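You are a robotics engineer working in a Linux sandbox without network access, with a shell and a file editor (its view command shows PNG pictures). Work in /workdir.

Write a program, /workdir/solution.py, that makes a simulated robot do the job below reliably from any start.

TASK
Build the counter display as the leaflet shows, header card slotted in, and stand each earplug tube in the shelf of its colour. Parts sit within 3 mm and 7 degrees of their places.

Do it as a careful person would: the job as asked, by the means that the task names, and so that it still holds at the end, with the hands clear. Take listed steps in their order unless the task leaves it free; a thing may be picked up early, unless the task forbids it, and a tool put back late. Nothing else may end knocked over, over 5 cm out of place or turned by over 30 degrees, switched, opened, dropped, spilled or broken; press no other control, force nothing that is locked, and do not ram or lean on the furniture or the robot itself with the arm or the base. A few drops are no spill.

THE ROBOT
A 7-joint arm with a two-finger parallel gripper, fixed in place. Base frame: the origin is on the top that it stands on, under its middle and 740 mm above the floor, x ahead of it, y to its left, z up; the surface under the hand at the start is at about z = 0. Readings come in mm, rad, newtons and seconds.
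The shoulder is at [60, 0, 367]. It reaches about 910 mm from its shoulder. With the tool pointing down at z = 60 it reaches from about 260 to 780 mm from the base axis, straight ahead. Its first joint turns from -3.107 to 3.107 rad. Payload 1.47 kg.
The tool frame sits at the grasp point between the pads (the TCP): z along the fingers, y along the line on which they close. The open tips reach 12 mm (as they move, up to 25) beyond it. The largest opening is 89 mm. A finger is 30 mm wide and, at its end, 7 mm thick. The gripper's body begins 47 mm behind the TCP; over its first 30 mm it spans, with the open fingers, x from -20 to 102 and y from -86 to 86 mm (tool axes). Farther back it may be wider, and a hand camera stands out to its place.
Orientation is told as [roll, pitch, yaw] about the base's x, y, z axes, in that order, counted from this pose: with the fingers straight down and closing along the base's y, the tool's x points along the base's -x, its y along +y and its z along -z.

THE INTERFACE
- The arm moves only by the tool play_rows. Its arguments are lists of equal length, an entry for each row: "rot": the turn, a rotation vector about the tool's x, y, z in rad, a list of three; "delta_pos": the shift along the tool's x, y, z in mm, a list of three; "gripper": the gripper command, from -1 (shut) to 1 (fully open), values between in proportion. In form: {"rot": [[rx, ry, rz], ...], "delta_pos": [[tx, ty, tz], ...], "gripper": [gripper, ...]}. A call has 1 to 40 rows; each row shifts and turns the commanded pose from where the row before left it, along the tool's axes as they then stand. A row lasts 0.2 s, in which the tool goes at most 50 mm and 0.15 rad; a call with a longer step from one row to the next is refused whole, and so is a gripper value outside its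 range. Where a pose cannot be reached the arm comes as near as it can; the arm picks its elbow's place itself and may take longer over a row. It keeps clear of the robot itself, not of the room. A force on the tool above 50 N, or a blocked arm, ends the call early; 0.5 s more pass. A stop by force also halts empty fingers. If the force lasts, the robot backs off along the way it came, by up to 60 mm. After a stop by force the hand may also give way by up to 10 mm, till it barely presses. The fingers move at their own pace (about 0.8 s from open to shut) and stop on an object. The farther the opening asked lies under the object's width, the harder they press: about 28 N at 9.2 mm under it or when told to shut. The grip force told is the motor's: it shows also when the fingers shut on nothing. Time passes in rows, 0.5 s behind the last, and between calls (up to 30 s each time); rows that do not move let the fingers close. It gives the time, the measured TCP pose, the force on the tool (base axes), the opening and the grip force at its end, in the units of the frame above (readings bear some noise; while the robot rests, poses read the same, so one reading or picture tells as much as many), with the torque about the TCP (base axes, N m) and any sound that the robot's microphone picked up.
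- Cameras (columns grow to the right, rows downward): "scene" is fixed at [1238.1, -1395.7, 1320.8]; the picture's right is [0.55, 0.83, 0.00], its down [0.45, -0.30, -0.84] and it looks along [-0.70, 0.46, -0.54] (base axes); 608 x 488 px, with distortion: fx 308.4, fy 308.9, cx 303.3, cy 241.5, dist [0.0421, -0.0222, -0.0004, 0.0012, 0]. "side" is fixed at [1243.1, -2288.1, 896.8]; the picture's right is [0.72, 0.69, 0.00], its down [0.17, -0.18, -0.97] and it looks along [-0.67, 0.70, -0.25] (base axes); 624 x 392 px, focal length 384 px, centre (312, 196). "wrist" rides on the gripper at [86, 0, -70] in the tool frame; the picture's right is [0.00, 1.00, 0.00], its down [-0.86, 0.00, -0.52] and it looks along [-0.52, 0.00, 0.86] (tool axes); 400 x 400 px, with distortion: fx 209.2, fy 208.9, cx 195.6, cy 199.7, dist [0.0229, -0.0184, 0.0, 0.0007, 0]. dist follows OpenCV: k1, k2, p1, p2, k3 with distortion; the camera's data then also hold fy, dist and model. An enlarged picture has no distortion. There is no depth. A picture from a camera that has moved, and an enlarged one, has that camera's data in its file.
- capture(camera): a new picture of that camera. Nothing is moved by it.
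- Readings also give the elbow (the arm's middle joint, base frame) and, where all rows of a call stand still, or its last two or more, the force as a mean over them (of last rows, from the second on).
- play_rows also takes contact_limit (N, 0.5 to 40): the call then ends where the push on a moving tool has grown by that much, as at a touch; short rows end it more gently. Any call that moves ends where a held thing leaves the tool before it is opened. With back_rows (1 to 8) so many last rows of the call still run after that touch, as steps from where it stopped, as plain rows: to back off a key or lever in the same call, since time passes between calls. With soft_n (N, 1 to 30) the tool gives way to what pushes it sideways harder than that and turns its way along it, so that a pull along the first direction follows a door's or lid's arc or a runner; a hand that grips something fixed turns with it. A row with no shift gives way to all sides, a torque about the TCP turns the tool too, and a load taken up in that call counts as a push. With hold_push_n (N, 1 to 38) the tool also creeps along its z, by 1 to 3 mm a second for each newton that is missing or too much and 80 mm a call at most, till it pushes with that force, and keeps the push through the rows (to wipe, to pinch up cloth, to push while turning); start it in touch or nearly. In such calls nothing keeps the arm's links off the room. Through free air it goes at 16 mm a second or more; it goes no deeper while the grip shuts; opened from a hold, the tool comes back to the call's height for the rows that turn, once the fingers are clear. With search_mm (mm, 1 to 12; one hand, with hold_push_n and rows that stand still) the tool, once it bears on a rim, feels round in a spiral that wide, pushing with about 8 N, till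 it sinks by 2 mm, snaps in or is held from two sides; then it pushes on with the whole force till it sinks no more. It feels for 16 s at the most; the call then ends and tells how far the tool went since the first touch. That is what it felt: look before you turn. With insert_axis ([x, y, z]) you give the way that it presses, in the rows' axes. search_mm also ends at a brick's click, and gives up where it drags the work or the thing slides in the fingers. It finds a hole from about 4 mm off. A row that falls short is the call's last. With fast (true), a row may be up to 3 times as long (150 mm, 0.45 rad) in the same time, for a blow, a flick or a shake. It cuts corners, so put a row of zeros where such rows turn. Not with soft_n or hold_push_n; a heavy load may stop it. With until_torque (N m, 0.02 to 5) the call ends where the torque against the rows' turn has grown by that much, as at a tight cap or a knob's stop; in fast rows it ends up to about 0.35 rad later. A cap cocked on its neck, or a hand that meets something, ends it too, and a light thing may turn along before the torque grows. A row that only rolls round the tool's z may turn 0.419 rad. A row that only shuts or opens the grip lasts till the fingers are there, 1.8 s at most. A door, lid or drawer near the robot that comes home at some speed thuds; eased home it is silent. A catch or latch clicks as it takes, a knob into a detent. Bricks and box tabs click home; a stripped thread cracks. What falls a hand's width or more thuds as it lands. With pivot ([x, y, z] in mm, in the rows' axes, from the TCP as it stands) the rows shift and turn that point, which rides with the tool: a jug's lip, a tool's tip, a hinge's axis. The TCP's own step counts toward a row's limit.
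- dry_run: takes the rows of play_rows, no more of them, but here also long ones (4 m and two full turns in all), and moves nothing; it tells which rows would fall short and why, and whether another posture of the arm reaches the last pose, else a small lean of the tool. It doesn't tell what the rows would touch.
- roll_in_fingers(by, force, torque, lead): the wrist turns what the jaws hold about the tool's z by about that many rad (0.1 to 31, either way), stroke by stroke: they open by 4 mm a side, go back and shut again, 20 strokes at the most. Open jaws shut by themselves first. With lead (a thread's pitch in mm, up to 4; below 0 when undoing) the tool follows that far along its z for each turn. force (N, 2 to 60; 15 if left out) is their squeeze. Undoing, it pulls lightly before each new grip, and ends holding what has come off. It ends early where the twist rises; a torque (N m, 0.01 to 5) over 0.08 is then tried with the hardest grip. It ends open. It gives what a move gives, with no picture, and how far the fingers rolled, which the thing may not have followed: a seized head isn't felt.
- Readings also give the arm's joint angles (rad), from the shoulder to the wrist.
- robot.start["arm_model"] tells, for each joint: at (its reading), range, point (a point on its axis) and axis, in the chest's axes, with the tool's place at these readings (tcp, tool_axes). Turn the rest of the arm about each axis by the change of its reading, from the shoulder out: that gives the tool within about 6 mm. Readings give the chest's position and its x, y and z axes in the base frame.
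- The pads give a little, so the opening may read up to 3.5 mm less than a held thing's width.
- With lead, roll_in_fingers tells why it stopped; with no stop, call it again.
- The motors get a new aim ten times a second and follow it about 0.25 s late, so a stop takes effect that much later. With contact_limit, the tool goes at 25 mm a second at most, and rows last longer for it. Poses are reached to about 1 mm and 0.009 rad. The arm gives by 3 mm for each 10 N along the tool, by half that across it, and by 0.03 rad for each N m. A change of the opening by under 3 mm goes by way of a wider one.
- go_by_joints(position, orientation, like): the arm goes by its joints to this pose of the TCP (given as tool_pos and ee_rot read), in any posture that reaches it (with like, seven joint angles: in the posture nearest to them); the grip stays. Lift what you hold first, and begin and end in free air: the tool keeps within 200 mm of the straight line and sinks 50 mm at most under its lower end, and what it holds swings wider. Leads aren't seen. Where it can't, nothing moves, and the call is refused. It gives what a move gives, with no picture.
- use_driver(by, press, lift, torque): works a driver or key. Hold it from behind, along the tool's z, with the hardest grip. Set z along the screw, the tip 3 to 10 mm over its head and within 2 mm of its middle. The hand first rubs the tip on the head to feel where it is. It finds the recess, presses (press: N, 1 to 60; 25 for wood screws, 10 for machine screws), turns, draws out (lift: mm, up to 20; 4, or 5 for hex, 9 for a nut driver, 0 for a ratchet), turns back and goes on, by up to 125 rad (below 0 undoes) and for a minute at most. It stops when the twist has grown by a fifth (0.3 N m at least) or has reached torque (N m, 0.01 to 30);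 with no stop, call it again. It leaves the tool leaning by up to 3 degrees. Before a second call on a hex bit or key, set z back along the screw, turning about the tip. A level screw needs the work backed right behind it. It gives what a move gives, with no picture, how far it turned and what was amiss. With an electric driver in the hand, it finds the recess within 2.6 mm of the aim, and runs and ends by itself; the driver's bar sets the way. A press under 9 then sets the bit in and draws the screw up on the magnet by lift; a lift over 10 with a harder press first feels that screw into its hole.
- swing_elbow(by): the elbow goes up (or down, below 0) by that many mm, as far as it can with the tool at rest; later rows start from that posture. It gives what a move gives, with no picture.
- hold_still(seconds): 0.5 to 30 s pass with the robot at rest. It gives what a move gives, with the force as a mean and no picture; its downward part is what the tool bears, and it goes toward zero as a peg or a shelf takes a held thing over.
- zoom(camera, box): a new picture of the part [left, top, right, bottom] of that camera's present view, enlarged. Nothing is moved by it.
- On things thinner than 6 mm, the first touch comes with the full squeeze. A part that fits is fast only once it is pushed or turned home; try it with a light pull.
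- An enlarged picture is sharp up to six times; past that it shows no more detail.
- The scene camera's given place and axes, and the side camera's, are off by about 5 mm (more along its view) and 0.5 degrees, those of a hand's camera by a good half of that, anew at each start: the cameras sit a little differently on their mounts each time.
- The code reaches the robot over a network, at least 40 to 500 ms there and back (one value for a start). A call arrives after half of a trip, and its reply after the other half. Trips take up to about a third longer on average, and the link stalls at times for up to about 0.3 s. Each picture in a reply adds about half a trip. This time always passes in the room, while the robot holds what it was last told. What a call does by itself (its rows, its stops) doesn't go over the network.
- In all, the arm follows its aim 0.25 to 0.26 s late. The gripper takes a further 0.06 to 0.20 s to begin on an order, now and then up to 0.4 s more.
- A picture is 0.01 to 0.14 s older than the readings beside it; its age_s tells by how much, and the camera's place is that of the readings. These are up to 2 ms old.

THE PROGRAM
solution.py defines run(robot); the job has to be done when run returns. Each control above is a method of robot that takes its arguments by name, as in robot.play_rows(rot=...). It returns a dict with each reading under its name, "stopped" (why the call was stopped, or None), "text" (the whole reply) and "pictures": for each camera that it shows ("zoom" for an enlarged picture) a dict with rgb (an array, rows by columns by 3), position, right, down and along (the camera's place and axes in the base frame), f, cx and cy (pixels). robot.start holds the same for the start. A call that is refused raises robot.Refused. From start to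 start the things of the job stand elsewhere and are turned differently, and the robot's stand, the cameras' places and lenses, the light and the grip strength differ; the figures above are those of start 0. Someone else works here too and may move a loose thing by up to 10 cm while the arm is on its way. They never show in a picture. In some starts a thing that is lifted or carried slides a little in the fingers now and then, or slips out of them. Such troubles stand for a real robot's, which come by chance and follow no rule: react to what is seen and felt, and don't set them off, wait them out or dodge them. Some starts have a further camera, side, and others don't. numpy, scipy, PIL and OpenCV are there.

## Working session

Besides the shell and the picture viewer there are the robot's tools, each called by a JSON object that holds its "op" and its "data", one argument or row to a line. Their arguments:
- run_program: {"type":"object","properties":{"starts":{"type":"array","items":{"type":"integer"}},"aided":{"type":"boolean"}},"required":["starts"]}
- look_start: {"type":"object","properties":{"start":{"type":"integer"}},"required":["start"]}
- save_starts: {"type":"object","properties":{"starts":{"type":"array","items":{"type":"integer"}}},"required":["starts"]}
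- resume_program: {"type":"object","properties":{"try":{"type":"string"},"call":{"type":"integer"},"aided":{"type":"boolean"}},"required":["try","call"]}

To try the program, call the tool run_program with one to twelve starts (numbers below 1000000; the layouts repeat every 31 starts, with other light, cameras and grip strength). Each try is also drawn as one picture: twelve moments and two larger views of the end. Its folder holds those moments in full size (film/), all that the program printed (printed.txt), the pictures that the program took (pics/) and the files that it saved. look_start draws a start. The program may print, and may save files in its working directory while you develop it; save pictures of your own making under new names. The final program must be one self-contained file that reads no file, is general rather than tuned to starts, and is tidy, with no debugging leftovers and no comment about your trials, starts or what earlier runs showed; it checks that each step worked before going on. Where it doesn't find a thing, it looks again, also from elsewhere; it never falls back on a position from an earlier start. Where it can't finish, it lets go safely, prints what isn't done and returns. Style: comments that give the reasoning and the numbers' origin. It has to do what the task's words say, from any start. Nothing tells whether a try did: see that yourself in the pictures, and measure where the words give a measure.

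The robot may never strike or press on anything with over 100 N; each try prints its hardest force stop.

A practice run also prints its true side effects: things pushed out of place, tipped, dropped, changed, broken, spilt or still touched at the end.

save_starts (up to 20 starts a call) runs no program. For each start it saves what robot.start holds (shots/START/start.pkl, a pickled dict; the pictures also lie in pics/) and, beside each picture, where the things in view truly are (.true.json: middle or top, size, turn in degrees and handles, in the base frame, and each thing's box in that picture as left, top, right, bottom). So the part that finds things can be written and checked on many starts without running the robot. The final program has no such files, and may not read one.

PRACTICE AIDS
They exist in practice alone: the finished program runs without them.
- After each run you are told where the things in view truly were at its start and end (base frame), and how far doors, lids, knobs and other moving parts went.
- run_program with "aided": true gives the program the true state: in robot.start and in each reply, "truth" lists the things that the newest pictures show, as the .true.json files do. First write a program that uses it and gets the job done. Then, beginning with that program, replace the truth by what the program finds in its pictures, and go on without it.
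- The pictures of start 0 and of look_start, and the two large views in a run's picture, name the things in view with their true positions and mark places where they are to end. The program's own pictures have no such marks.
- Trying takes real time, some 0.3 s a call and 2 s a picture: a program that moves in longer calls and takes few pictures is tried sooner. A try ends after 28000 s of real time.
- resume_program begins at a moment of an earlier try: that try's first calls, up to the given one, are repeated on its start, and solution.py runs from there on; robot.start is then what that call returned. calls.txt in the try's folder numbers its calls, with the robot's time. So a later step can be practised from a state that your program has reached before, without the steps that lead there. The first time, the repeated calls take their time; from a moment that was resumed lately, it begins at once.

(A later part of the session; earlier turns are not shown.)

{"op": "run_program", "data": {
  "starts": [4,35,66,43,74,15,46,54],
  "aided": true
}}

```text
start 4: the program ran to its end; ended at 196 s after 117 calls; force stops 0; side effects: none; picture: runs/008_start4/film.png
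truly, at the start (base frame, mm): stepped side middle [247.0, 148.0, 76.0], turned -45.0 degrees; stepped side middle [304.0, 92.0, 76.0], turned -45.0 degrees; display shelf middle [605.0, -166.0, 19.0], turned -45.0 degrees; earplug tube middle [544.0, -364.0, 27.0], turned 77.0 degrees; earplug tube middle [279.0, -120.0, 27.0], turned 159.0 degrees; earplug tube middle [312.0, 37.0, 38.0], turned 57.0 degrees; display shelf middle [654.0, -117.0, 19.0], turned -45.0 degrees; earplug tube middle [726.0, -253.0, 9.0], turned -132.0 degrees; earplug tube middle [467.0, -349.0, 27.0], turned 27.0 degrees; display shelf middle [555.0, -216.0, 19.0], turned -45.0 degrees; earplug tube middle [600.0, -394.0, 27.0], turned -66.0 degrees; earplug tube middle [374.0, 115.0, 38.0], turned 47.0 degrees; earplug tube middle [572.0, -292.0, 38.0], turned -106.0 degrees; header card middle [355.0, 199.0, 51.0], turned -45.0 degrees; display plinth middle [424.0, -28.0, 19.0], turned -45.0 degrees; display board middle [424.0, -28.0, 12.0], turned -45.0 degrees
truly, at the end (base frame, mm): stepped side middle [372.0, 24.0, 81.0], turned -45.0 degrees; stepped side middle [478.0, -82.0, 81.0], turned -45.0 degrees; display shelf middle [392.0, -61.0, 47.0], turned -45.0 degrees; earplug tube middle [544.0, -364.0, 27.0], turned 77.0 degrees; earplug tube middle [279.0, -120.0, 27.0], turned 159.0 degrees; earplug tube middle [312.0, 37.0, 38.0], turned 57.0 degrees; display shelf middle [419.0, -35.0, 72.0], turned -45.0 degrees; earplug tube middle [226.0, 177.0, 38.0], turned 157.0 degrees; earplug tube middle [726.0, -253.0, 9.0], turned -132.0 degrees; earplug tube middle [467.0, -349.0, 27.0], turned 27.0 degrees; display shelf middle [587.0, -173.0, 28.0], turned -44.0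 degrees; earplug tube middle [600.0, -394.0, 27.0], turned -66.0 degrees; earplug tube middle [374.0, 115.0, 38.0], turned 47.0 degrees; earplug tube middle [572.0, -292.0, 38.0], turned -106.0 degrees; header card middle [466.0, 11.0, 134.0], turned -45.0 degrees; display plinth middle [425.0, -29.0, 19.0], turned -45.0 degrees
221.5] None F [-0.2  0.1  0.5] M [0.02, 0.03, 0.04] op 48.3 0.1 q [-0.7  0.4  0.3  1.9 -0.2  0.9 -2.7] 130.1 
grip [225.  -39.9  38.2] None F [0.4 0.3 0.5] M [-0.02, 0.0, 0.01] op 0.0 22.8 q [-0.6  0.7  0.2  1.9 -0.3  0.5 -2.6] 140.0 
lift [224.1 -39.6  57.9] None F [ 0.4 -0.1  0. ] M [-0.01, 0.0, 0.01] op 0.0 22.4 q [-0.6  0.7  0.2  1.9 -0.3  0.5 -2.6] 141.4 
## hand earplug tube [-68. -43. 184.] -106.0 0
travel [ -1.6  28.2 221. ] None F [-0.1  0.1 -0.1] M [0.01, -0.02, 0.01] op 0.0 22.8 q [-0.5 -0.1  0.5  2.5  0.1  0.7 -2.5] 145.5 
hover [  0.3  30.  152.5] None F [-0.2 -0.5 -0.9] M [0.01, 0.01, -0.01] op 0.0 22.7 q [-0.5  0.1  0.5  2.5 -0.1  0.5 -2.3] 148.8 
## hover display shelf [ -1. -38.  81.] -45.0 0
down [ -0.6  30.6 108.3] None F [-0.1 -1.3  0.8] M [-0.02, -0.02, 0.0] op 0.0 22.7 q [-0.5  0.2  0.4  2.6 -0.2  0.4 -2.2] 151.9 
still [ -0.5  30.6 108.5] None F [-0.2 -0.5  0.7] M [0.01, -0.02, 0.0] op 0.0 22.3 q [-0.5  0.2  0.4  2.6 -0.2  0.4 -2.2] 153.1 
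open [ -0.5  30.7 108.1] None F [ 0.   0.2 -0.6] M [0.01, 0.03, 0.0] op 48.1 0.0 q [-0.5  0.2  0.4  2.6 -0.2  0.4 -2.2] 154.9 
travel [-209.7  112.6  260.6] None F [0.2 0.5 0.1] M [-0.03, 0.01, 0.04] op 18.0 0.1 q [-0.7 -0.8  1.1  2.5  0.8  1.1  0.8] 162.7 
grip [-211.   111.5   91.1] None F [ 0.6 -0.1  0. ] M [0.03, 0.03, -0.01] op 2.9 25.4 q [-1.2 -0.6  2.   2.6  1.1  0.7  0.6] 172.4 
lift [-210.   111.7  111. ] None F [ 0.6 -1.2 -0.6] M [0.02, 0.01, 0.05] op 2.9 24.6 q [-1.1 -0.6  1.8  2.6  1.1  0.7  0.6] 173.8 
## hand header card [ 1.  0. 40.] -45.0 0
travel [  0.7  58.9 258.7] None F [-0.5 -0.2 -0.7] M [0.01, 0.0, -0.01] op 2.9 24.5 q [-1.2 -0.4  1.2  2.4  0.4  1.   0.5] 177.7 
hover [  0.3  57.4 209.4] None F [0.7 0.1 0. ] M [0.0, -0.02, -0.01] op 2.9 24.5 q [-1.4 -0.2  1.5  2.4  0.3  0.8  0.6] 183.6 
## hover header card [ 2. -0. 40.] -45.0 0
down [  1.2  56.7 174.1] stopped in row 12: the force on the tool changed by as much as was asked; the commanded pose now lies on the row's line, as far along as the tool got F [-0.6 -0.2  1.3] M [0.09, 0.07, 0.0] op 2.9 25.0 q [-1.8 -0.3  1.8  2.5  0.4  0.7  0.5] 186.7 
still [  1.2  56.8 174.2] None F [ 0.3 -0.9  0.3] M [0.01, 0.07, 0.03] op 2.9 24.6 q [-1.8 -0.3  1.8  2.5  0.4  0.7  0.5] 187.8 
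open [  1.1  56.9 173.4] None F [0.  0.2 0.1] M [0.03, 0.0, -0.02] op 17.9 0.0 q [-1.8 -0.3  1.8  2.5  0.4  0.7  0.5] 189.4 
travel [  -0.7 -149.3  200.9] None F [-0.5  0.1  0.4] M [-0.02, 0.01, 0.02] op 17.9 0.0 q [-1.4 -0.6  0.8  2.8  0.9  0.9  1.1] 194.4

start 35: the program ran to its end; ended at 209 s after 125 calls; force stops 0; side effects: none; picture: runs/008_start35/film.png
truly, at the start (base frame, mm): stepped side middle [304.0, 92.0, 76.0], turned -45.0 degrees; display shelf middle [605.0, -166.0, 19.0], turned -45.0 degrees; earplug tube middle [312.0, 37.0, 38.0], turned 57.0 degrees; display shelf middle [654.0, -117.0, 19.0], turned -45.0 degrees; earplug tube middle [726.0, -253.0, 9.0], turned -132.0 degrees; display shelf middle [555.0, -216.0, 19.0], turned -45.0 degrees; earplug tube middle [374.0, 115.0, 38.0], turned 47.0 degrees; earplug tube middle [572.0, -292.0, 38.0], turned -106.0 degrees; header card middle [355.0, 199.0, 51.0], turned -45.0 degrees; display leaflet middle [618.0, 155.0, 133.0], turned -44.0 degrees; display plinth middle [424.0, -28.0, 19.0], turned -45.0 degrees; display board middle [424.0, -28.0, 12.0], turned -45.0 degrees
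truly, at the end (base frame, mm): stepped side middle [370.0, 24.0, 81.0], turned -45.0 degrees; stepped side middle [476.0, -82.0, 81.0], turned -45.0 degrees; display shelf middle [394.0, -62.0, 61.0], turned -45.0 degrees; earplug tube middle [279.0, -120.0, 27.0], turned 159.0 degrees; earplug tube middle [312.0, 37.0, 38.0], turned 57.0 degrees; display shelf middle [418.0, -35.0, 72.0], turned -45.0 degrees; earplug tube middle [226.0, 177.0, 38.0], turned 158.0 degrees; earplug tube middle [726.0, -253.0, 9.0], turned -132.0 degrees; display shelf middle [445.0, -8.0, 97.0], turned -45.0 degrees; earplug tube middle [374.0, 115.0, 38.0], turned 47.0 degrees; earplug tube middle [572.0, -292.0, 38.0], turned -106.0 degrees; header card middle [464.0, 11.0, 134.0], turned -45.0 degrees; display plinth middle [423.0, -28.0, 19.0], turned -45.0 degrees; display board middle [424.0, -28.0, 12.0], turned -45.0 degrees; display leaflet middle [618.0, 155.0, 133.0], turned -44.0 degrees
 0.1  0.5 -2.8] 150.1 
lift [224.9 -40.6  56.9] None F [-0.3 -0.3 -0.1] M [-0.01, -0.02, -0.01] op 34.0 21.8 q [-0.4  0.7 -0.1  1.9  0.1  0.5 -2.8] 151.5 
## hand display shelf [-1. -0. 19.] -45.0 0
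travel [ -2.4  25.3 219.8] None F [ 0.4 -0.1  0.2] M [-0.03, -0.01, 0.0] op 34.0 22.0 q [-0.1 -0.1  0.1  2.5  0.   0.8 -2.4] 155.7 
hover [  0.2  29.4 152.2] None F [ 0.   0.9 -0.8] M [0.01, -0.01, 0.01] op 34.0 22.1 q [-0.1  0.1  0.1  2.6 -0.   0.5 -2.4] 161.7 
## hover display shelf [-1.  0. 19.] -45.0 0
down [-1.000e-01  2.960e+01  1.157e+02] stopped in row 12: the force on the tool changed by as much as was asked; the commanded pose now lies on the row's line, as far along as the tool got F [-0.4  0.5  0.1] M [-0.01, 0.02, 0.05] op 34.0 22.1 q [-0.1  0.2  0.1  2.6 -0.   0.4 -2.3] 164.8 
still [-1.000e-01  2.960e+01  1.157e+02] None F [0.4 0.2 0.2] M [-0.04, -0.01, 0.01] op 34.0 22.1 q [-0.1  0.2  0.1  2.6 -0.   0.4 -2.3] 165.9 
open [-1.000e-01  2.960e+01  1.156e+02] None F [0.6 0.  0.1] M [0.01, -0.01, -0.02] op 48.7 0.0 q [-0.1  0.2  0.1  2.6 -0.   0.4 -2.3] 167.6 
travel [-209.2  112.4  260.1] None F [-0.1  0.2  0.5] M [0.07, 0.03, 0.01] op 17.7 0.0 q [-0.2 -0.4  0.8  2.5  0.3  0.9  1.1] 175.6 
grip [-209.4  110.9   90.5] None F [0.7 0.7 0.7] M [0.1, -0.03, 0.0] op 2.7 19.0 q [-0.2  0.3  0.7  2.6 -0.6  0.3  1.8] 185.2 
lift [-210.9  111.   111.7] None F [-0.3 -1.5  0.3] M [0.0, 0.01, -0.03] op 2.7 18.6 q [-0.3  0.2  0.8  2.7 -0.4  0.4  1.7] 186.7 
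## hand header card [-0. -0. 40.] -45.0 0
travel [ -3.   58.4 258.4] None F [-0.3  0.1 -1.8] M [-0.03, -0.01, 0.01] op 2.7 19.1 q [-0.6 -0.2  0.6  2.4  0.1  0.9  0.7] 190.5 
hover [ -0.4  56.2 209.8] None F [-0.1  0.1 -1.3] M [0.01, -0.03, -0.01] op 2.7 19.0 q [-0.6 -0.   0.6  2.4  0.   0.7  0.8] 196.3 
## hover header card [-0. -1. 40.] -45.0 1
down [  0.7  55.5 173.4] stopped in row 12: the force on the tool changed by as much as was asked; the commanded pose now lies on the row's line, as far along as the tool got F [-0.5 -0.1  0.4] M [0.01, 0.01, 0.0] op 2.7 19.5 q [-0.6  0.1  0.6  2.5 -0.1  0.6  0.9] 199.5 
still [  0.7  55.7 173.4] None F [-1.1 -0.1  0.5] M [-0.05, -0.01, -0.04] op 2.7 18.9 q [-0.6  0.1  0.6  2.5 -0.1  0.6  0.9] 200.7 
open [  0.6  55.6 173.4] None F [-0.2 -0.1  0.4] M [0.01, 0.02, 0.03] op 18.1 0.1 q [-0.6  0.1  0.6  2.5 -0.1  0.6  0.9] 202.2 
travel [-2.000e-01 -1.505e+02  2.026e+02] None F [-0.7 -0.2 -0.9] M [-0.02, 0.0, -0.01] op 18.1 0.0 q [-0.9 -0.4  0.3  2.9  0.5  0.7  1.4] 207.2

start 66: the program ran to its end; ended at 266 s after 124 calls; force stops 0; side effects: none; picture: runs/008_start66/film.png
truly, at the start (base frame, mm): stepped side middle [247.0, 148.0, 76.0], turned -45.0 degrees; stepped side middle [304.0, 92.0, 76.0], turned -45.0 degrees; display shelf middle [605.0, -166.0, 19.0], turned -45.0 degrees; earplug tube middle [279.0, -120.0, 27.0], turned 159.0 degrees; earplug tube middle [312.0, 37.0, 38.0], turned 57.0 degrees; display shelf middle [654.0, -117.0, 19.0], turned -45.0 degrees; earplug tube middle [726.0, -253.0, 9.0], turned -132.0 degrees; display shelf middle [555.0, -216.0, 19.0], turned -45.0 degrees; earplug tube middle [374.0, 115.0, 38.0], turned 47.0 degrees; header card middle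 [355.0, 199.0, 51.0], turned -45.0 degrees; display leaflet middle [618.0, 155.0, 133.0], turned -44.0 degrees; towel middle [282.0, 475.0, 20.0], its own corners [[228.0, 391.0, 26.0], [163.0, 431.0, 3.0], [199.0, 463.0, 14.0], [381.0, 413.0, 12.0]], 27% lying open; display plinth middle [424.0, -28.0, 19.0], turned -45.0 degrees; display board middle [424.0, -28.0, 12.0], turned -45.0 degrees
truly, at the end (base frame, mm): stepped side middle [371.0, 24.0, 81.0], turned -45.0 degrees; stepped side middle [477.0, -82.0, 81.0], turned -45.0 degrees; display shelf middle [392.0, -61.0, 47.0], turned -45.0 degrees; earplug tube middle [279.0, -120.0, 27.0], turned 159.0 degrees; earplug tube middle [312.0, 37.0, 38.0], turned 57.0 degrees; display shelf middle [418.0, -35.0, 72.0], turned -45.0 degrees; earplug tube middle [226.0, 177.0, 38.0], turned 158.0 degrees; earplug tube middle [726.0, -253.0, 9.0], turned -132.0 degrees; display shelf middle [444.0, -5.0, 111.0], turned -45.0 degrees; earplug tube middle [374.0, 115.0, 38.0], turned 47.0 degrees; earplug tube middle [572.0, -292.0, 38.0], turned -106.0 degrees; header card middle [464.0, 12.0, 134.0], turned -45.0 degrees; display plinth middle [424.0, -29.0, 19.0], turned -45.0 degrees; display board middle [424.0, -28.0, 12.0], turned -45.0 degrees; display leaflet middle [618.0, 155.0, 133.0], turned -44.0 degrees
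 [1.1 0.5 0.3] M [-0.05, -0.1, -0.01] op 34.2 27.1 q [-0.6  0.7  0.2  1.9 -0.3  0.5 -2.6] 192.0 
lift [224.8 -39.9  59.1] None F [ 0.5 -0.4 -0.1] M [0.01, 0.01, 0.0] op 34.2 27.2 q [-0.6  0.7  0.2  1.9 -0.3  0.6 -2.6] 193.8 
## hand display shelf [-0.  0. 20.] -45.0 0
travel [ -1.1  30.7 219.3] None F [ 0.1 -1.  -0.1] M [-0.03, -0.02, -0.02] op 34.2 27.3 q [-0.5 -0.1  0.5  2.5  0.1  0.8 -2.4] 199.6 
hover [  0.3  29.9 151.6] None F [0.4 0.1 0.4] M [0.0, 0.02, 0.02] op 34.2 27.1 q [-0.5  0.1  0.5  2.6 -0.1  0.5 -2.3] 207.5 
## hover display shelf [-1.  1. 20.] -45.0 14
down [  0.2  30.3 130.3] stopped in row 8: the force on the tool changed by as much as was asked; the commanded pose now lies on the row's line, as far along as the tool got F [ 0.4 -0.7  1.4] M [-0.03, 0.01, 0.04] op 34.2 27.1 q [-0.5  0.1  0.4  2.6 -0.2  0.5 -2.3] 210.8 
still [ -0.3  30.6 130.3] None F [-0.1 -0.7  0.3] M [-0.06, -0.1, -0.05] op 34.2 26.6 q [-0.5  0.1  0.5  2.6 -0.1  0.5 -2.3] 212.4 
open [ -0.2  31.  129.3] None F [-0.4 -0.3  0.6] M [0.03, 0.0, -0.02] op 48.5 0.0 q [-0.5  0.2  0.5  2.6 -0.1  0.5 -2.3] 214.2 
travel [-208.6  110.8  261.6] None F [0.3 1.8 0.2] M [-0.04, 0.0, 0.02] op 17.7 0.1 q [-0.6 -0.7  1.1  2.5  0.7  1.1  0.8] 222.9 
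grip [-209.5  111.7   92.2] None F [0.4 0.4 0.7] M [0.0, 0.0, 0.05] op 3.0 23.9 q [-1.3 -0.5  2.1  2.6  1.   0.5  0.7] 235.2 
lift [-209.8  111.7  112.1] None F [ 0.1 -0.1  0.4] M [0.02, -0.02, 0.0] op 3.0 24.1 q [-1.2 -0.4  1.9  2.6  0.9  0.6  0.8] 237.1 
## hand header card [-1.  0. 41.] -45.0 0
travel [  1.2  55.9 261.1] None F [ 0.4  0.7 -0.3] M [-0.01, 0.02, 0.02] op 3.0 23.6 q [-1.  -0.2  1.   2.4  0.3  0.9  0.6] 242.5 
hover [  0.3  56.7 208.7] None F [ 0.  -0.2  0. ] M [0.0, 0.0, -0.01] op 3.0 24.0 q [-1.1 -0.1  1.1  2.4  0.1  0.7  0.7] 250.2 
## hover header card [-1.  0. 41.] -45.0 0
down [  1.3  56.2 175.5] stopped in row 11: the force on the tool changed by as much as was asked; the commanded pose now lies on the row's line, as far along as the tool got F [ 0.1 -0.2  0.7] M [-0.03, -0.03, 0.01] op 3.0 23.8 q [-1.1  0.1  1.1  2.5 -0.2  0.6  1. ] 254.1 
still [  1.   56.3 175.5] None F [ 0.2 -0.2  0.1] M [0.02, 0.0, -0.01] op 3.0 23.7 q [-1.1  0.1  1.1  2.5 -0.2  0.6  1. ] 255.7 
open [  1.   56.3 175.5] None F [ 0.  -0.1  0.4] M [0.02, 0.0, 0.0] op 18.2 0.0 q [-1.1  0.1  1.1  2.5 -0.2  0.6  1. ] 257.5 
travel [  -3.1 -149.3  198.6] None F [0.1 0.6 0.1] M [-0.01, 0.01, 0.0] op 18.2 0.0 q [-1.3 -0.6  0.7  2.8  0.8  0.9  1.2] 263.4

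start 43: the program ran to its end; ended at 202 s after 117 calls; force stops 0; side effects: none; picture: runs/008_start43/film.png
truly, at the start (base frame, mm): stepped side middle [70.0, 280.0, 76.0], turned 0.0 degrees; stepped side middle [150.0, 280.0, 76.0], turned 0.0 degrees; display shelf middle [545.0, 310.0, 19.0], turned 0.0 degrees; earplug tube middle [670.0, 261.0, 27.0], turned 83.0 degrees; earplug tube middle [8.0, 307.0, 38.0], turned -95.0 degrees; earplug tube middle [112.0, 255.0, 38.0], turned -163.0 degrees; display shelf middle [545.0, 380.0, 19.0], turned 0.0 degrees; earplug tube middle [601.0, 445.0, 27.0], turned -27.0 degrees; earplug tube middle [634.0, 98.0, 27.0], turned -135.0 degrees; display shelf middle [545.0, 240.0, 19.0], turned 0.0 degrees; earplug tube middle [676.0, 143.0, 27.0], turned -77.0 degrees; earplug tube middle [183.0, 258.0, 38.0], turned 97.0 degrees; earplug tube middle [562.0, 125.0, 27.0], turned -40.0 degrees; header card middle [110.0, 392.0, 51.0], turned 0.0 degrees; display plinth middle [320.0, 280.0, 19.0], turned 0.0 degrees; display board middle [320.0, 280.0, 12.0], turned 0.0 degrees
truly, at the end (base frame, mm): stepped side middle [245.0, 280.0, 81.0], turned 0.0 degrees; stepped side middle [395.0, 280.0, 81.0], turned 0.0 degrees; display shelf middle [321.0, 234.0, 47.0], turned 0.0 degrees; earplug tube middle [670.0, 261.0, 27.0], turned 83.0 degrees; earplug tube middle [8.0, 307.0, 38.0], turned -95.0 degrees; earplug tube middle [112.0, 255.0, 38.0], turned -163.0 degrees; display shelf middle [320.0, 273.0, 72.0], turned 0.0 degrees; earplug tube middle [233.0, 108.0, 27.0], turned -128.0 degrees; earplug tube middle [601.0, 445.0, 27.0], turned -27.0 degrees; earplug tube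 middle [634.0, 98.0, 27.0], turned -135.0 degrees; display shelf middle [321.0, 311.0, 97.0], turned 0.0 degrees; earplug tube middle [676.0, 143.0, 27.0], turned -77.0 degrees; earplug tube middle [183.0, 258.0, 38.0], turned 97.0 degrees; earplug tube middle [562.0, 125.0, 27.0], turned -40.0 degrees; header card middle [320.0, 337.0, 134.0], turned 0.0 degrees; display plinth middle [320.0, 280.0, 19.0], turned 0.0 degrees
 op 34.0 22.6 q [-0.2  0.9  0.7  1.9 -0.8  0.7 -2.1] 143.8 
lift [224.5 -40.5  57.6] None F [ 0.4  0.7 -1.3] M [0.02, 0.0, 0.02] op 34.0 22.9 q [-0.2  0.9  0.7  1.9 -0.8  0.7 -2.1] 145.2 
## hand display shelf [ 1. -0. 20.] 0.0 0
travel [  0.8  29.8 219.2] None F [ 0.3 -0.6 -0.1] M [-0.03, 0.01, 0.0] op 34.0 22.6 q [-0.9  0.2  1.8  2.4 -0.3  0.8 -2.1] 149.4 
hover [ -0.2  31.  152.1] None F [-0.1 -0.2  0.1] M [0.0, 0.01, 0.01] op 34.0 22.8 q [-0.3  0.3  1.1  2.5 -0.4  0.6 -1.9] 155.4 
## hover display shelf [ 1.  0. 19.] 0.0 0
down [  0.6  30.6 115.8] stopped in row 12: the force on the tool changed by as much as was asked; the commanded pose now lies on the row's line, as far along as the tool got F [ 0.4 -0.3  1.7] M [-0.02, -0.03, -0.02] op 34.0 22.6 q [-0.1  0.4  0.9  2.5 -0.6  0.5 -1.8] 158.4 
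still [  0.4  30.6 115.8] None F [-0.7  0.4  0.3] M [-0.04, -0.01, -0.07] op 34.0 22.5 q [-0.1  0.4  0.9  2.5 -0.6  0.5 -1.8] 159.6 
open [  0.4  30.6 115.7] None F [ 0.6 -0.1  0.6] M [-0.01, 0.01, -0.03] op 48.2 0.0 q [-0.1  0.4  0.9  2.5 -0.6  0.5 -1.8] 161.1 
travel [-210.6  112.5  258.9] None F [ 0.  -0.1 -0.7] M [-0.03, -0.04, 0.02] op 17.6 0.0 q [ 0.7 -0.2  0.8  2.4  0.2  0.9  1.3] 170.1 
grip [-208.9  112.2   89.6] None F [-0.6  0.8  0.3] M [0.01, 0.01, -0.01] op 2.7 20.0 q [ 0.8  0.4  0.6  2.5 -0.5  0.4  1.8] 178.6 
lift [-210.2  111.9  110.1] None F [-0.5  0.6  0.3] M [-0.01, -0.01, -0.04] op 2.7 19.8 q [ 0.7  0.3  0.7  2.5 -0.4  0.4  1.7] 180.0 
## hand header card [-1.  0. 38.] 0.0 0
travel [ -0.6  56.4 259.7] None F [0.4 0.4 0.7] M [-0.04, -0.02, -0.01] op 2.7 19.7 q [ 0.4 -0.1  0.5  2.3  0.   0.9  0.9] 183.9 
hover [1.000e-01 5.670e+01 2.085e+02] None F [ 0.  -0.2  0. ] M [0.01, 0.01, 0.0] op 2.7 20.0 q [ 0.4  0.   0.5  2.4 -0.   0.7  0.9] 189.9 
## hover header card [-1. -0. 39.] 0.0 0
down [  0.4  57.4 172.6] stopped in row 11: the force on the tool changed by as much as was asked; the commanded pose now lies on the row's line, as far along as the tool got F [-0.1  0.2  1.6] M [-0.01, 0.03, 0.04] op 2.7 20.1 q [ 0.4  0.1  0.5  2.4 -0.1  0.6  1. ] 192.9 
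still [  0.4  57.5 172.6] None F [-0.4 -0.3  0.8] M [-0.04, 0.03, -0.01] op 2.7 19.9 q [ 0.4  0.1  0.5  2.4 -0.1  0.6  1. ] 194.0 
open [  0.3  57.5 172.6] None F [ 0.3 -0.6  0.2] M [0.0, 0.0, 0.02] op 17.7 0.0 q [ 0.4  0.1  0.5  2.4 -0.1  0.6  1. ] 195.4 
travel [ 1.000e-01 -1.500e+02  1.991e+02] None F [-0.6 -0.1  0.1] M [0.0, 0.02, 0.03] op 17.7 0.0 q [ 0.1 -0.5  0.3  2.9  0.5  0.7  1.5] 200.3

start 74: the program ran to its end; ended at 206 s after 118 calls; force stops 0; side effects: none; picture: runs/008_start74/film.png
truly, at the start (base frame, mm): stepped side middle [70.0, 280.0, 76.0], turned 0.0 degrees; stepped side middle [150.0, 280.0, 76.0], turned 0.0 degrees; display shelf middle [545.0, 310.0, 19.0], turned 0.0 degrees; earplug tube middle [670.0, 261.0, 27.0], turned 83.0 degrees; earplug tube middle [8.0, 307.0, 38.0], turned -95.0 degrees; earplug tube middle [112.0, 255.0, 38.0], turned -163.0 degrees; display shelf middle [545.0, 380.0, 19.0], turned 0.0 degrees; earplug tube middle [233.0, 108.0, 27.0], turned -128.0 degrees; earplug tube middle [601.0, 445.0, 27.0], turned -27.0 degrees; display shelf middle [545.0, 240.0, 19.0], turned 0.0 degrees; earplug tube middle [183.0, 258.0, 38.0], turned 97.0 degrees; header card middle [110.0, 392.0, 51.0], turned 0.0 degrees; display leaflet middle [289.0, 535.0, 133.0], turned 1.0 degrees; display plinth middle [320.0, 280.0, 19.0], turned 0.0 degrees; display board middle [320.0, 280.0, 12.0], turned 0.0 degrees; towel middle [-136.0, 535.0, 20.0], its own corners [[-115.0, 438.0, 26.0], [-189.0, 421.0, 3.0], [-186.0, 468.0, 14.0], [-22.0, 562.0, 12.0]], 27% lying open
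truly, at the end (base frame, mm): stepped side middle [245.0, 280.0, 81.0], turned 0.0 degrees; stepped side middle [395.0, 280.0, 81.0], turned 0.0 degrees; display shelf middle [319.0, 234.0, 47.0], turned 0.0 degrees; earplug tube middle [8.0, 307.0, 38.0], turned -95.0 degrees; earplug tube middle [112.0, 255.0, 38.0], turned -163.0 degrees; display shelf middle [320.0, 272.0, 72.0], turned 0.0 degrees; earplug tube middle [233.0, 108.0, 27.0], turned -128.0 degrees; earplug tube middle [601.0, 445.0, 27.0], turned -27.0 degrees; display shelf middle [320.0, 310.0, 97.0], turned 0.0 degrees; earplug tube middle [183.0, 258.0, 38.0], turned 97.0 degrees; earplug tube middle [562.0, 125.0, 27.0], turned -40.0 degrees; header card middle [321.0, 338.0, 134.0], turned 0.0 degrees; display plinth middle [320.0, 280.0, 19.0], turned 0.0 degrees; display board middle [320.0, 280.0, 12.0], turned 0.0 degrees; display leaflet middle [289.0, 535.0, 133.0], turned 1.0 degrees
1  0.9  0.6  1.9 -0.8  0.6 -2.2] 150.2 
lift [224.7 -39.8  57.9] None F [ 0.1 -0.4 -0.5] M [0.0, 0.03, 0.0] op 34.2 27.0 q [-0.1  0.8  0.6  1.9 -0.7  0.7 -2.2] 151.6 
## hand display shelf [ 0.  0. 20.] 0.0 0
travel [ -0.9  28.8 218.5] None F [-1.1  0.2 -0.3] M [0.03, -0.01, -0.02] op 34.2 27.0 q [-0.3 -0.1  1.2  2.4  0.2  0.8 -2.4] 155.8 
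hover [ -0.3  29.9 151.4] None F [ 1.   0.7 -0.6] M [0.01, 0.01, -0.05] op 34.2 27.0 q [-0.2  0.2  1.1  2.5 -0.4  0.6 -2. ] 157.8 
## hover display shelf [-0.  0. 19.] 0.0 0
down [  0.5  29.8 116. ] stopped in row 11: the force on the tool changed by as much as was asked; the commanded pose now lies on the row's line, as far along as the tool got F [ 0.4 -0.5 -0.4] M [-0.01, -0.01, 0.0] op 34.2 26.9 q [-0.1  0.4  0.9  2.5 -0.6  0.5 -1.8] 160.7 
still [  0.3  29.8 116. ] None F [ 0.   0.3 -0.3] M [0.03, -0.02, 0.02] op 34.2 26.7 q [-0.1  0.4  0.9  2.5 -0.6  0.5 -1.8] 161.9 
open [  0.3  29.8 116. ] None F [ 0.3 -0.2  0.7] M [0.04, -0.01, -0.02] op 48.6 0.0 q [-0.1  0.4  0.9  2.5 -0.6  0.5 -1.8] 163.5 
travel [-210.9  111.   259.2] None F [-1.3  0.   0.4] M [-0.01, -0.02, -0.01] op 17.7 0.1 q [ 0.7 -0.2  0.7  2.4  0.2  0.9  1.3] 172.3 
grip [-211.1  111.9   91.2] None F [-0.3  0.4 -0.2] M [-0.02, 0.02, -0.01] op 2.8 24.2 q [ 0.8  0.3  0.6  2.5 -0.5  0.4  1.8] 182.2 
lift [-211.2  112.   110.9] None F [ 0.2 -0.2 -0.6] M [0.03, 0.02, -0.03] op 2.8 24.1 q [ 0.7  0.3  0.6  2.5 -0.4  0.4  1.7] 183.6 
## hand header card [ 1.  0. 40.] 0.0 0
travel [  0.7  56.9 258.7] None F [ 0.1 -0.2 -0.9] M [0.02, 0.0, -0.02] op 2.8 24.0 q [ 0.4 -0.1  0.5  2.3  0.   0.9  0.9] 187.5 
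hover [  0.4  57.4 208.2] None F [ 0.4  0.5 -0.1] M [-0.04, 0.04, 0.04] op 2.8 24.1 q [ 0.4  0.   0.5  2.4 -0.   0.7  1. ] 193.5 
## hover header card [ 1.  0. 40.] 0.0 1
down [-1.000e-01  5.740e+01  1.741e+02] stopped in row 11: the force on the tool changed by as much as was asked; the commanded pose now lies on the row's line, as far along as the tool got F [0.1 0.4 0.7] M [0.02, 0.02, 0.04] op 2.8 23.8 q [ 0.4  0.1  0.5  2.4 -0.1  0.6  1. ] 196.5 
still [-1.000e-01  5.740e+01  1.741e+02] None F [ 0.  -0.8  0. ] M [0.0, 0.02, 0.03] op 2.8 23.7 q [ 0.4  0.1  0.5  2.4 -0.1  0.6  1. ] 197.7 
open [-1.000e-01  5.740e+01  1.741e+02] None F [ 0.1  0.4 -0.1] M [0.01, -0.01, -0.01] op 17.9 0.0 q [ 0.4  0.1  0.5  2.4 -0.1  0.6  1. ] 199.1 
travel [  -0.4 -150.8  200.3] None F [0.7 0.2 0.1] M [-0.02, -0.01, -0.02] op 17.9 0.0 q [ 0.1 -0.5  0.3  2.9  0.5  0.7  1.6] 204.1

start 15: the program ran to its end; ended at 232 s after 126 calls; force stops 0; side effects: none; picture: runs/008_start15/film.png
truly, at the start (base frame, mm): display shelf middle [545.0, 310.0, 19.0], turned 0.0 degrees; earplug tube middle [628.0, 81.0, 27.0], turned -80.0 degrees; display shelf middle [545.0, 380.0, 19.0], turned 0.0 degrees; earplug tube middle [717.0, 180.0, 27.0], turned -48.0 degrees; earplug tube middle [579.0, 89.0, 27.0], turned 138.0 degrees; display shelf middle [545.0, 240.0, 19.0], turned 0.0 degrees; earplug tube middle [577.0, 170.0, 38.0], turned 0.0 degrees; earplug tube middle [336.0, 384.0, 38.0], turned 105.0 degrees; earplug tube middle [685.0, 268.0, 27.0], turned -88.0 degrees; display plinth middle [320.0, 280.0, 19.0], turned 0.0 degrees; display board middle [320.0, 280.0, 12.0], turned 0.0 degrees
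truly, at the end (base frame, mm): stepped side middle [140.0, 360.0, 24.0], turned 47.0 degrees; stepped side middle [390.0, 280.0, 81.0], turned 0.0 degrees; display shelf middle [318.0, 234.0, 41.0], turned 0.0 degrees; earplug tube middle [200.0, 210.0, 38.0], turned 109.0 degrees; earplug tube middle [195.0, 267.0, 20.0], turned -12.0 degrees; display shelf middle [318.0, 272.0, 55.0], turned 0.0 degrees; earplug tube middle [260.0, 150.0, 38.0], turned 164.0 degrees; display shelf middle [532.0, 315.0, 19.0], turned 10.0 degrees; earplug tube middle [577.0, 170.0, 38.0], turned 0.0 degrees; earplug tube middle [336.0, 384.0, 38.0], turned 105.0 degrees; header card middle [309.0, 338.0, 99.0], turned -1.0 degrees; display plinth middle [321.0, 280.0, 19.0], turned 0.0 degrees; display board middle [320.0, 280.0, 12.0], turned 0.0 degrees; display leaflet middle [272.0, 542.0, 133.0], turned -2.0 degrees
.5 0.1 q [-0.4  0.6  0.9  1.9 -0.5  1.  -2.3] 158.1 
grip [225.1 -41.2  38.6] None F [-0.4  0.3  0.7] M [0.02, 0.01, -0.03] op 0.0 18.3 q [-0.2  0.9  0.6  1.9 -0.8  0.7 -2.2] 169.2 
lift [225.4 -40.3  58.1] None F [ 0.  -0.4 -0.2] M [0.03, -0.01, -0.03] op 0.0 18.4 q [-0.2  0.8  0.7  1.9 -0.8  0.7 -2.2] 170.7 
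## hand earplug tube [-33. -68. 180.] 0.0 0
travel [1.000e-01 3.020e+01 2.215e+02] None F [ 0.2 -0.6 -0.6] M [0.02, 0.01, -0.03] op 0.0 18.2 q [-0.4 -0.2  1.3  2.4  0.3  0.8 -2.5] 175.4 
hover [  0.6  29.6 153.2] None F [ 0.9  0.  -0.3] M [-0.02, 0.02, -0.03] op 0.0 18.5 q [-1.1 -0.3  2.   2.5  0.4  0.6 -2.6] 182.0 
## hover stepped side [-69. -30.  72.] 0.0 6
down [  0.   30.1 106.2] None F [-0.6  0.  -0.9] M [0.05, 0.01, 0.03] op 0.0 18.2 q [-1.3 -0.4  2.3  2.5  0.7  0.5 -2.8] 185.5 
still [1.000e-01 2.980e+01 1.066e+02] None F [ 0.1 -0.1  0.6] M [0.02, -0.05, 0.0] op 0.0 17.7 q [-1.3 -0.4  2.3  2.5  0.7  0.5 -2.8] 186.8 
open [1.000e-01 2.980e+01 1.066e+02] None F [0.  0.1 0.9] M [0.01, -0.01, 0.02] op 47.7 0.1 q [-1.3 -0.4  2.3  2.5  0.7  0.5 -2.8] 188.7 
travel [-211.4  111.2  259. ] None F [-0.2  0.4  0.2] M [0.03, 0.02, 0.01] op 17.5 0.1 q [-1.2  0.2  2.6  2.4 -0.1  0.9  1.5] 196.9 
grip [-210.2  112.7   90.2] None F [-0.2 -1.1 -0.8] M [-0.03, -0.02, 0.01] op 2.9 18.9 q [-1.2 -0.3  2.7  2.5  0.4  0.4  1.2] 207.4 
lift [-209.8  111.4  110.7] None F [ 0.5  0.4 -1. ] M [-0.01, 0.0, 0.0] op 2.9 18.9 q [-1.2 -0.2  2.6  2.5  0.3  0.4  1.2] 208.9 
## hand header card [-1.  1. 40.] 0.0 0
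travel [ -1.8  56.1 259.6] None F [0.  0.7 0.8] M [0.01, 0.04, 0.03] op 2.9 19.0 q [-1.3  0.1  2.2  2.3 -0.1  0.9  1. ] 213.3 
hover [-1.000e-01  5.750e+01  2.088e+02] None F [ 0.3 -1.1  0.2] M [-0.05, -0.01, -0.01] op 2.9 19.0 q [-1.2 -0.1  2.2  2.4  0.1  0.7  0.8] 219.9 
## hover header card [-1.  0. 39.] 0.0 0
down [  0.6  58.5 184.4] stopped in row 8: the force on the tool changed by as much as was asked; the commanded pose now lies on the row's line, as far along as the tool got F [-0.1 -0.5 -0.2] M [-0.05, 0.01, -0.05] op 3.2 19.0 q [-1.3 -0.2  2.2  2.4  0.2  0.7  0.8] 222.6 
still [  0.8  58.3 184.3] None F [ 0.1 -0.6 -0.4] M [-0.08, -0.02, -0.02] op 3.2 19.0 q [-1.3 -0.2  2.2  2.4  0.2  0.7  0.8] 223.9 
open [  0.7  58.3 184.2] None F [0.3 0.  0.9] M [0.01, 0.03, -0.02] op 18.0 0.1 q [-1.3 -0.2  2.2  2.4  0.2  0.7  0.8] 225.5 
travel [  -1.2 -150.9  202.4] None F [-0.2  0.3 -0.2] M [0.03, -0.02, -0.02] op 18.0 0.0 q [-2.1  0.6  2.3  2.9 -0.4  0.7  2.2] 230.6

start 46: the program ran to its end; ended at 250 s after 125 calls; force stops 0; side effects: none; picture: runs/008_start46/film.png
truly, at the start (base frame, mm): stepped side middle [70.0, 280.0, 76.0], turned 0.0 degrees; stepped side middle [150.0, 280.0, 76.0], turned 0.0 degrees; display shelf middle [545.0, 310.0, 19.0], turned 0.0 degrees; earplug tube middle [628.0, 81.0, 27.0], turned -80.0 degrees; earplug tube middle [200.0, 210.0, 38.0], turned 110.0 degrees; earplug tube middle [196.0, 298.0, 38.0], turned -11.0 degrees; display shelf middle [545.0, 380.0, 19.0], turned 0.0 degrees; earplug tube middle [260.0, 150.0, 38.0], turned 164.0 degrees; earplug tube middle [717.0, 180.0, 27.0], turned -48.0 degrees; earplug tube middle [579.0, 89.0, 27.0], turned 138.0 degrees; display shelf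 middle [545.0, 240.0, 19.0], turned 0.0 degrees; earplug tube middle [577.0, 170.0, 38.0], turned 0.0 degrees; earplug tube middle [336.0, 384.0, 38.0], turned 105.0 degrees; earplug tube middle [685.0, 268.0, 27.0], turned -87.0 degrees; header card middle [110.0, 392.0, 51.0], turned 0.0 degrees; display leaflet middle [272.0, 542.0, 133.0], turned -2.0 degrees
truly, at the end (base frame, mm): stepped side middle [245.0, 280.0, 81.0], turned 0.0 degrees; stepped side middle [395.0, 280.0, 81.0], turned 0.0 degrees; display shelf middle [530.0, 290.0, 19.0], turned -8.0 degrees; earplug tube middle [628.0, 81.0, 27.0], turned -80.0 degrees; earplug tube middle [200.0, 210.0, 38.0], turned 110.0 degrees; earplug tube middle [196.0, 298.0, 38.0], turned -11.0 degrees; display shelf middle [320.0, 272.0, 72.0], turned 0.0 degrees; earplug tube middle [260.0, 150.0, 38.0], turned 164.0 degrees; earplug tube middle [717.0, 180.0, 27.0], turned -48.0 degrees; earplug tube middle [579.0, 89.0, 27.0], turned 138.0 degrees; display shelf middle [540.0, 248.0, 19.0], turned -6.0 degrees; earplug tube middle [577.0, 170.0, 38.0], turned 0.0 degrees; earplug tube middle [336.0, 384.0, 38.0], turned 105.0 degrees; earplug tube middle [685.0, 268.0, 27.0], turned -87.0 degrees; header card middle [320.0, 337.0, 134.0], turned 0.0 degrees; display plinth middle [320.0, 280.0, 19.0], turned 0.0 degrees
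0.4 1.4 3.1] M [0.04, 0.01, -0.01] op 0.0 22.5 q [-0.2  0.9  0.7  1.9 -0.8  0.7 -2.2] 180.6 
!! 181.8 stopped in row 2: the held thing left the tool; the commanded pose is now the measured one 0.0  [[1.0, 0.0, 0.0002], [0.0, 1.0, 0.0], [-0.0002, 0.0, 1.0]]
stopped in row 2: the held thing left the tool; the commanded pose is now the measured one
## hand display shelf [ 5.  9. 51.] -6.0 0
travel [  0.8  28.1 215.2] None F [-0.6 -0.3 -0.2] M [0.04, -0.02, 0.05] op 0.0 22.7 q [-0.9  0.2  1.8  2.4 -0.2  0.8 -2.1] 186.1 
hover [ -0.8  29.  151. ] None F [0.5 0.7 1.1] M [-0.01, 0.0, -0.01] op 0.0 22.9 q [-0.3  0.3  1.1  2.5 -0.4  0.6 -1.9] 193.0 
## hover display shelf [ -1. -36.  79.] 0.0 0
down [ -1.1  29.2 106.5] None F [ 1.1 -0.1 -0.3] M [0.0, 0.0, 0.0] op 0.0 22.8 q [-0.1  0.4  0.9  2.5 -0.7  0.5 -1.8] 196.6 
still [ -1.1  29.2 106.5] None F [0.2 0.2 0.2] M [0.01, -0.03, -0.02] op 0.0 22.9 q [-0.1  0.4  0.9  2.5 -0.7  0.5 -1.8] 198.0 
open [ -1.2  29.2 106.5] None F [ 0.4 -0.3  0.2] M [0.02, 0.03, 0.04] op 48.2 0.1 q [-0.1  0.4  0.9  2.5 -0.7  0.5 -1.8] 200.0 
travel [-211.1  111.5  258.5] None F [0.3 0.1 1.1] M [-0.01, -0.01, 0.0] op 18.1 0.0 q [ 0.7 -0.2  0.7  2.4  0.2  0.9  1.3] 209.5 
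grip [-210.5  111.5   90.4] None F [0.3 0.5 0.6] M [0.05, -0.02, -0.02] op 2.7 24.8 q [ 0.8  0.3  0.6  2.5 -0.5  0.4  1.8] 221.1 
lift [-210.3  112.3  110.2] None F [ 0.6 -0.2  0. ] M [0.01, 0.01, 0.03] op 2.7 25.0 q [ 0.7  0.3  0.6  2.5 -0.4  0.4  1.7] 222.6 
## hand header card [ 1.  0. 40.] 0.0 0
travel [ -0.4  58.9 257.5] None F [0.5 0.8 0.7] M [-0.02, 0.02, -0.02] op 2.7 24.6 q [ 0.4 -0.1  0.5  2.3  0.   0.9  0.9] 228.2 
hover [-2.000e-01  5.680e+01  2.082e+02] None F [-0.5 -0.3  0. ] M [-0.01, -0.02, 0.0] op 2.7 23.6 q [ 0.4  0.   0.5  2.4 -0.   0.7  0.9] 235.8 
## hover header card [ 1. -0. 39.] 0.0 0
down [ -0.7  56.3 173.5] stopped in row 11: the force on the tool changed by as much as was asked; the commanded pose now lies on the row's line, as far along as the tool got F [ 0.3 -0.2  1.9] M [-0.03, 0.05, -0.01] op 2.7 24.7 q [ 0.4  0.1  0.5  2.4 -0.1  0.6  1. ] 239.2 
still [ -0.4  56.5 173.5] None F [-0.5 -0.1  0.5] M [-0.01, 0.03, 0.02] op 2.7 25.2 q [ 0.4  0.1  0.5  2.4 -0.1  0.6  1. ] 240.7 
open [ -0.4  56.5 173.4] None F [-0.6 -0.2 -0.5] M [-0.05, 0.02, 0.02] op 17.9 0.0 q [ 0.4  0.1  0.5  2.4 -0.1  0.6  1. ] 242.5 
travel [-2.000e-01 -1.494e+02  2.001e+02] None F [ 0.3 -0.5  0.6] M [0.01, 0.0, 0.0] op 17.9 0.0 q [ 0.1 -0.5  0.3  2.9  0.5  0.7  1.6] 247.9

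start 54: the program ran to its end; ended at 215 s after 125 calls; force stops 0; side effects: none; picture: runs/008_start54/film.png
truly, at the start (base frame, mm): stepped side middle [170.0, 280.0, 76.0], turned 0.0 degrees; stepped side middle [250.0, 280.0, 76.0], turned 0.0 degrees; display shelf middle [645.0, 310.0, 19.0], turned 0.0 degrees; earplug tube middle [787.0, 176.0, 27.0], turned -121.0 degrees; display shelf middle [645.0, 380.0, 19.0], turned 0.0 degrees; earplug tube middle [689.0, 120.0, 27.0], turned 82.0 degrees; earplug tube middle [719.0, 170.0, 38.0], turned 153.0 degrees; display shelf middle [645.0, 240.0, 19.0], turned 0.0 degrees; earplug tube middle [345.0, 131.0, 27.0], turned 78.0 degrees; earplug tube middle [289.0, 269.0, 38.0], turned 101.0 degrees; earplug tube middle [770.0, 85.0, 27.0], turned 76.0 degrees; header card middle [210.0, 392.0, 51.0], turned 0.0 degrees; display plinth middle [420.0, 280.0, 19.0], turned 0.0 degrees; display board middle [420.0, 280.0, 12.0], turned 0.0 degrees
truly, at the end (base frame, mm): stepped side middle [346.0, 281.0, 81.0], turned 0.0 degrees; stepped side middle [496.0, 281.0, 81.0], turned 0.0 degrees; display shelf middle [421.0, 235.0, 47.0], turned 0.0 degrees; earplug tube middle [787.0, 176.0, 27.0], turned -121.0 degrees; earplug tube middle [105.0, 354.0, 38.0], turned 112.0 degrees; earplug tube middle [295.0, 349.0, 38.0], turned 106.0 degrees; display shelf middle [421.0, 273.0, 72.0], turned 0.0 degrees; earplug tube middle [184.0, 170.0, 38.0], turned 0.0 degrees; earplug tube middle [689.0, 120.0, 27.0], turned 82.0 degrees; earplug tube middle [719.0, 170.0, 38.0], turned 153.0 degrees; display shelf middle [421.0, 311.0, 97.0], turned 0.0 degrees; earplug tube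 middle [345.0, 131.0, 27.0], turned 78.0 degrees; earplug tube middle [289.0, 269.0, 38.0], turned 101.0 degrees; earplug tube middle [770.0, 85.0, 27.0], turned 76.0 degrees; header card middle [421.0, 338.0, 134.0], turned 0.0 degrees; display plinth middle [421.0, 280.0, 19.0], turned 0.0 degrees
26.1 q [ 0.2  1.   0.3  1.4 -0.4  0.8 -2.6] 156.8 
lift [223.7 -41.   58.5] None F [ 0.2 -0.1 -0.2] M [-0.02, -0.01, -0.01] op 34.4 26.3 q [ 0.2  0.9  0.3  1.5 -0.3  0.8 -2.6] 158.3 
## hand display shelf [-2. -0. 21.] 0.0 0
travel [ -3.1  28.2 220. ] None F [ 0.4 -0.4  0. ] M [-0.01, -0.01, -0.02] op 34.4 25.7 q [ 0.2  0.2  0.5  2.2 -0.1  0.8 -2.3] 162.6 
hover [ -1.1  30.6 152.2] None F [-0.7  0.2  0.3] M [-0.03, -0.02, -0.02] op 34.4 26.5 q [ 0.2  0.3  0.5  2.2 -0.3  0.6 -2.2] 168.9 
## hover display shelf [-1.  0. 20.] 0.0 0
down [  0.6  31.3 116.9] stopped in row 12: the force on the tool changed by as much as was asked; the commanded pose now lies on the row's line, as far along as the tool got F [-0.3 -0.2  0.3] M [-0.02, -0.05, -0.02] op 34.4 26.0 q [ 0.3  0.4  0.4  2.2 -0.3  0.6 -2.2] 172.0 
still [  0.5  31.3 116.9] None F [-0.2  0.9 -0.6] M [-0.02, 0.03, -0.02] op 34.4 26.3 q [ 0.3  0.4  0.4  2.2 -0.3  0.6 -2.2] 173.2 
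open [  0.5  31.3 116.8] None F [-0.8  0.2  0.2] M [0.01, -0.01, 0.03] op 47.4 0.1 q [ 0.3  0.4  0.4  2.2 -0.3  0.6 -2.2] 174.8 
travel [-212.   112.5  258.1] None F [0.2 0.5 0.9] M [0.01, 0.02, -0.01] op 17.4 0.0 q [ 0.5 -0.1  0.7  2.3  0.1  0.9  1.2] 182.8 
grip [-210.9  111.5   90.3] None F [-0.7  0.1 -0.8] M [0.05, 0.0, -0.03] op 2.9 23.9 q [ 0.7  0.4  0.5  2.4 -0.4  0.4  1.5] 192.8 
lift [-210.8  111.4  112.1] None F [ 0.2  0.2 -0.1] M [0.01, 0.02, -0.02] op 2.9 23.6 q [ 0.6  0.3  0.6  2.4 -0.4  0.5  1.5] 194.2 
## hand header card [ 2.  0. 40.] 0.0 0
travel [ -0.3  57.7 258.5] None F [-0.8 -0.4 -0.7] M [-0.03, -0.03, 0.0] op 2.9 22.8 q [ 0.3  0.2  0.5  2.1 -0.1  0.9  0.8] 198.3 
hover [ -0.9  57.1 209. ] None F [ 0.4  0.  -1.2] M [0.02, -0.03, -0.02] op 2.9 23.0 q [ 0.3  0.3  0.5  2.1 -0.2  0.8  0.9] 204.4 
## hover header card [ 1.  0. 39.] 0.0 0
down [-2.000e-01  5.520e+01  2.033e+02] stopped in row 3: the force on the tool changed by as much as was asked; the commanded pose now lies on the row's line, as far along as the tool got F [-0.6 -0.4  1.3] M [0.0, 0.0, 0.02] op 2.9 23.7 q [ 0.3  0.3  0.5  2.1 -0.2  0.8  0.9] 205.8 
still [-2.000e-01  5.530e+01  2.033e+02] None F [-0.6 -0.5  0.9] M [0.01, 0.01, 0.0] op 2.9 22.7 q [ 0.3  0.3  0.5  2.1 -0.2  0.8  0.9] 207.1 
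open [ -1.2  55.9 203.3] None F [0.  0.6 0.4] M [-0.03, -0.02, 0.0] op 17.9 0.0 q [ 0.3  0.3  0.5  2.1 -0.2  0.8  0.9] 208.7 
travel [   0.9 -149.8  199.1] None F [ 0.1 -0.5 -0.8] M [-0.01, -0.03, -0.01] op 17.9 0.0 q [ 0.1 -0.1  0.2  2.6  0.4  0.6  1.6] 213.5
```

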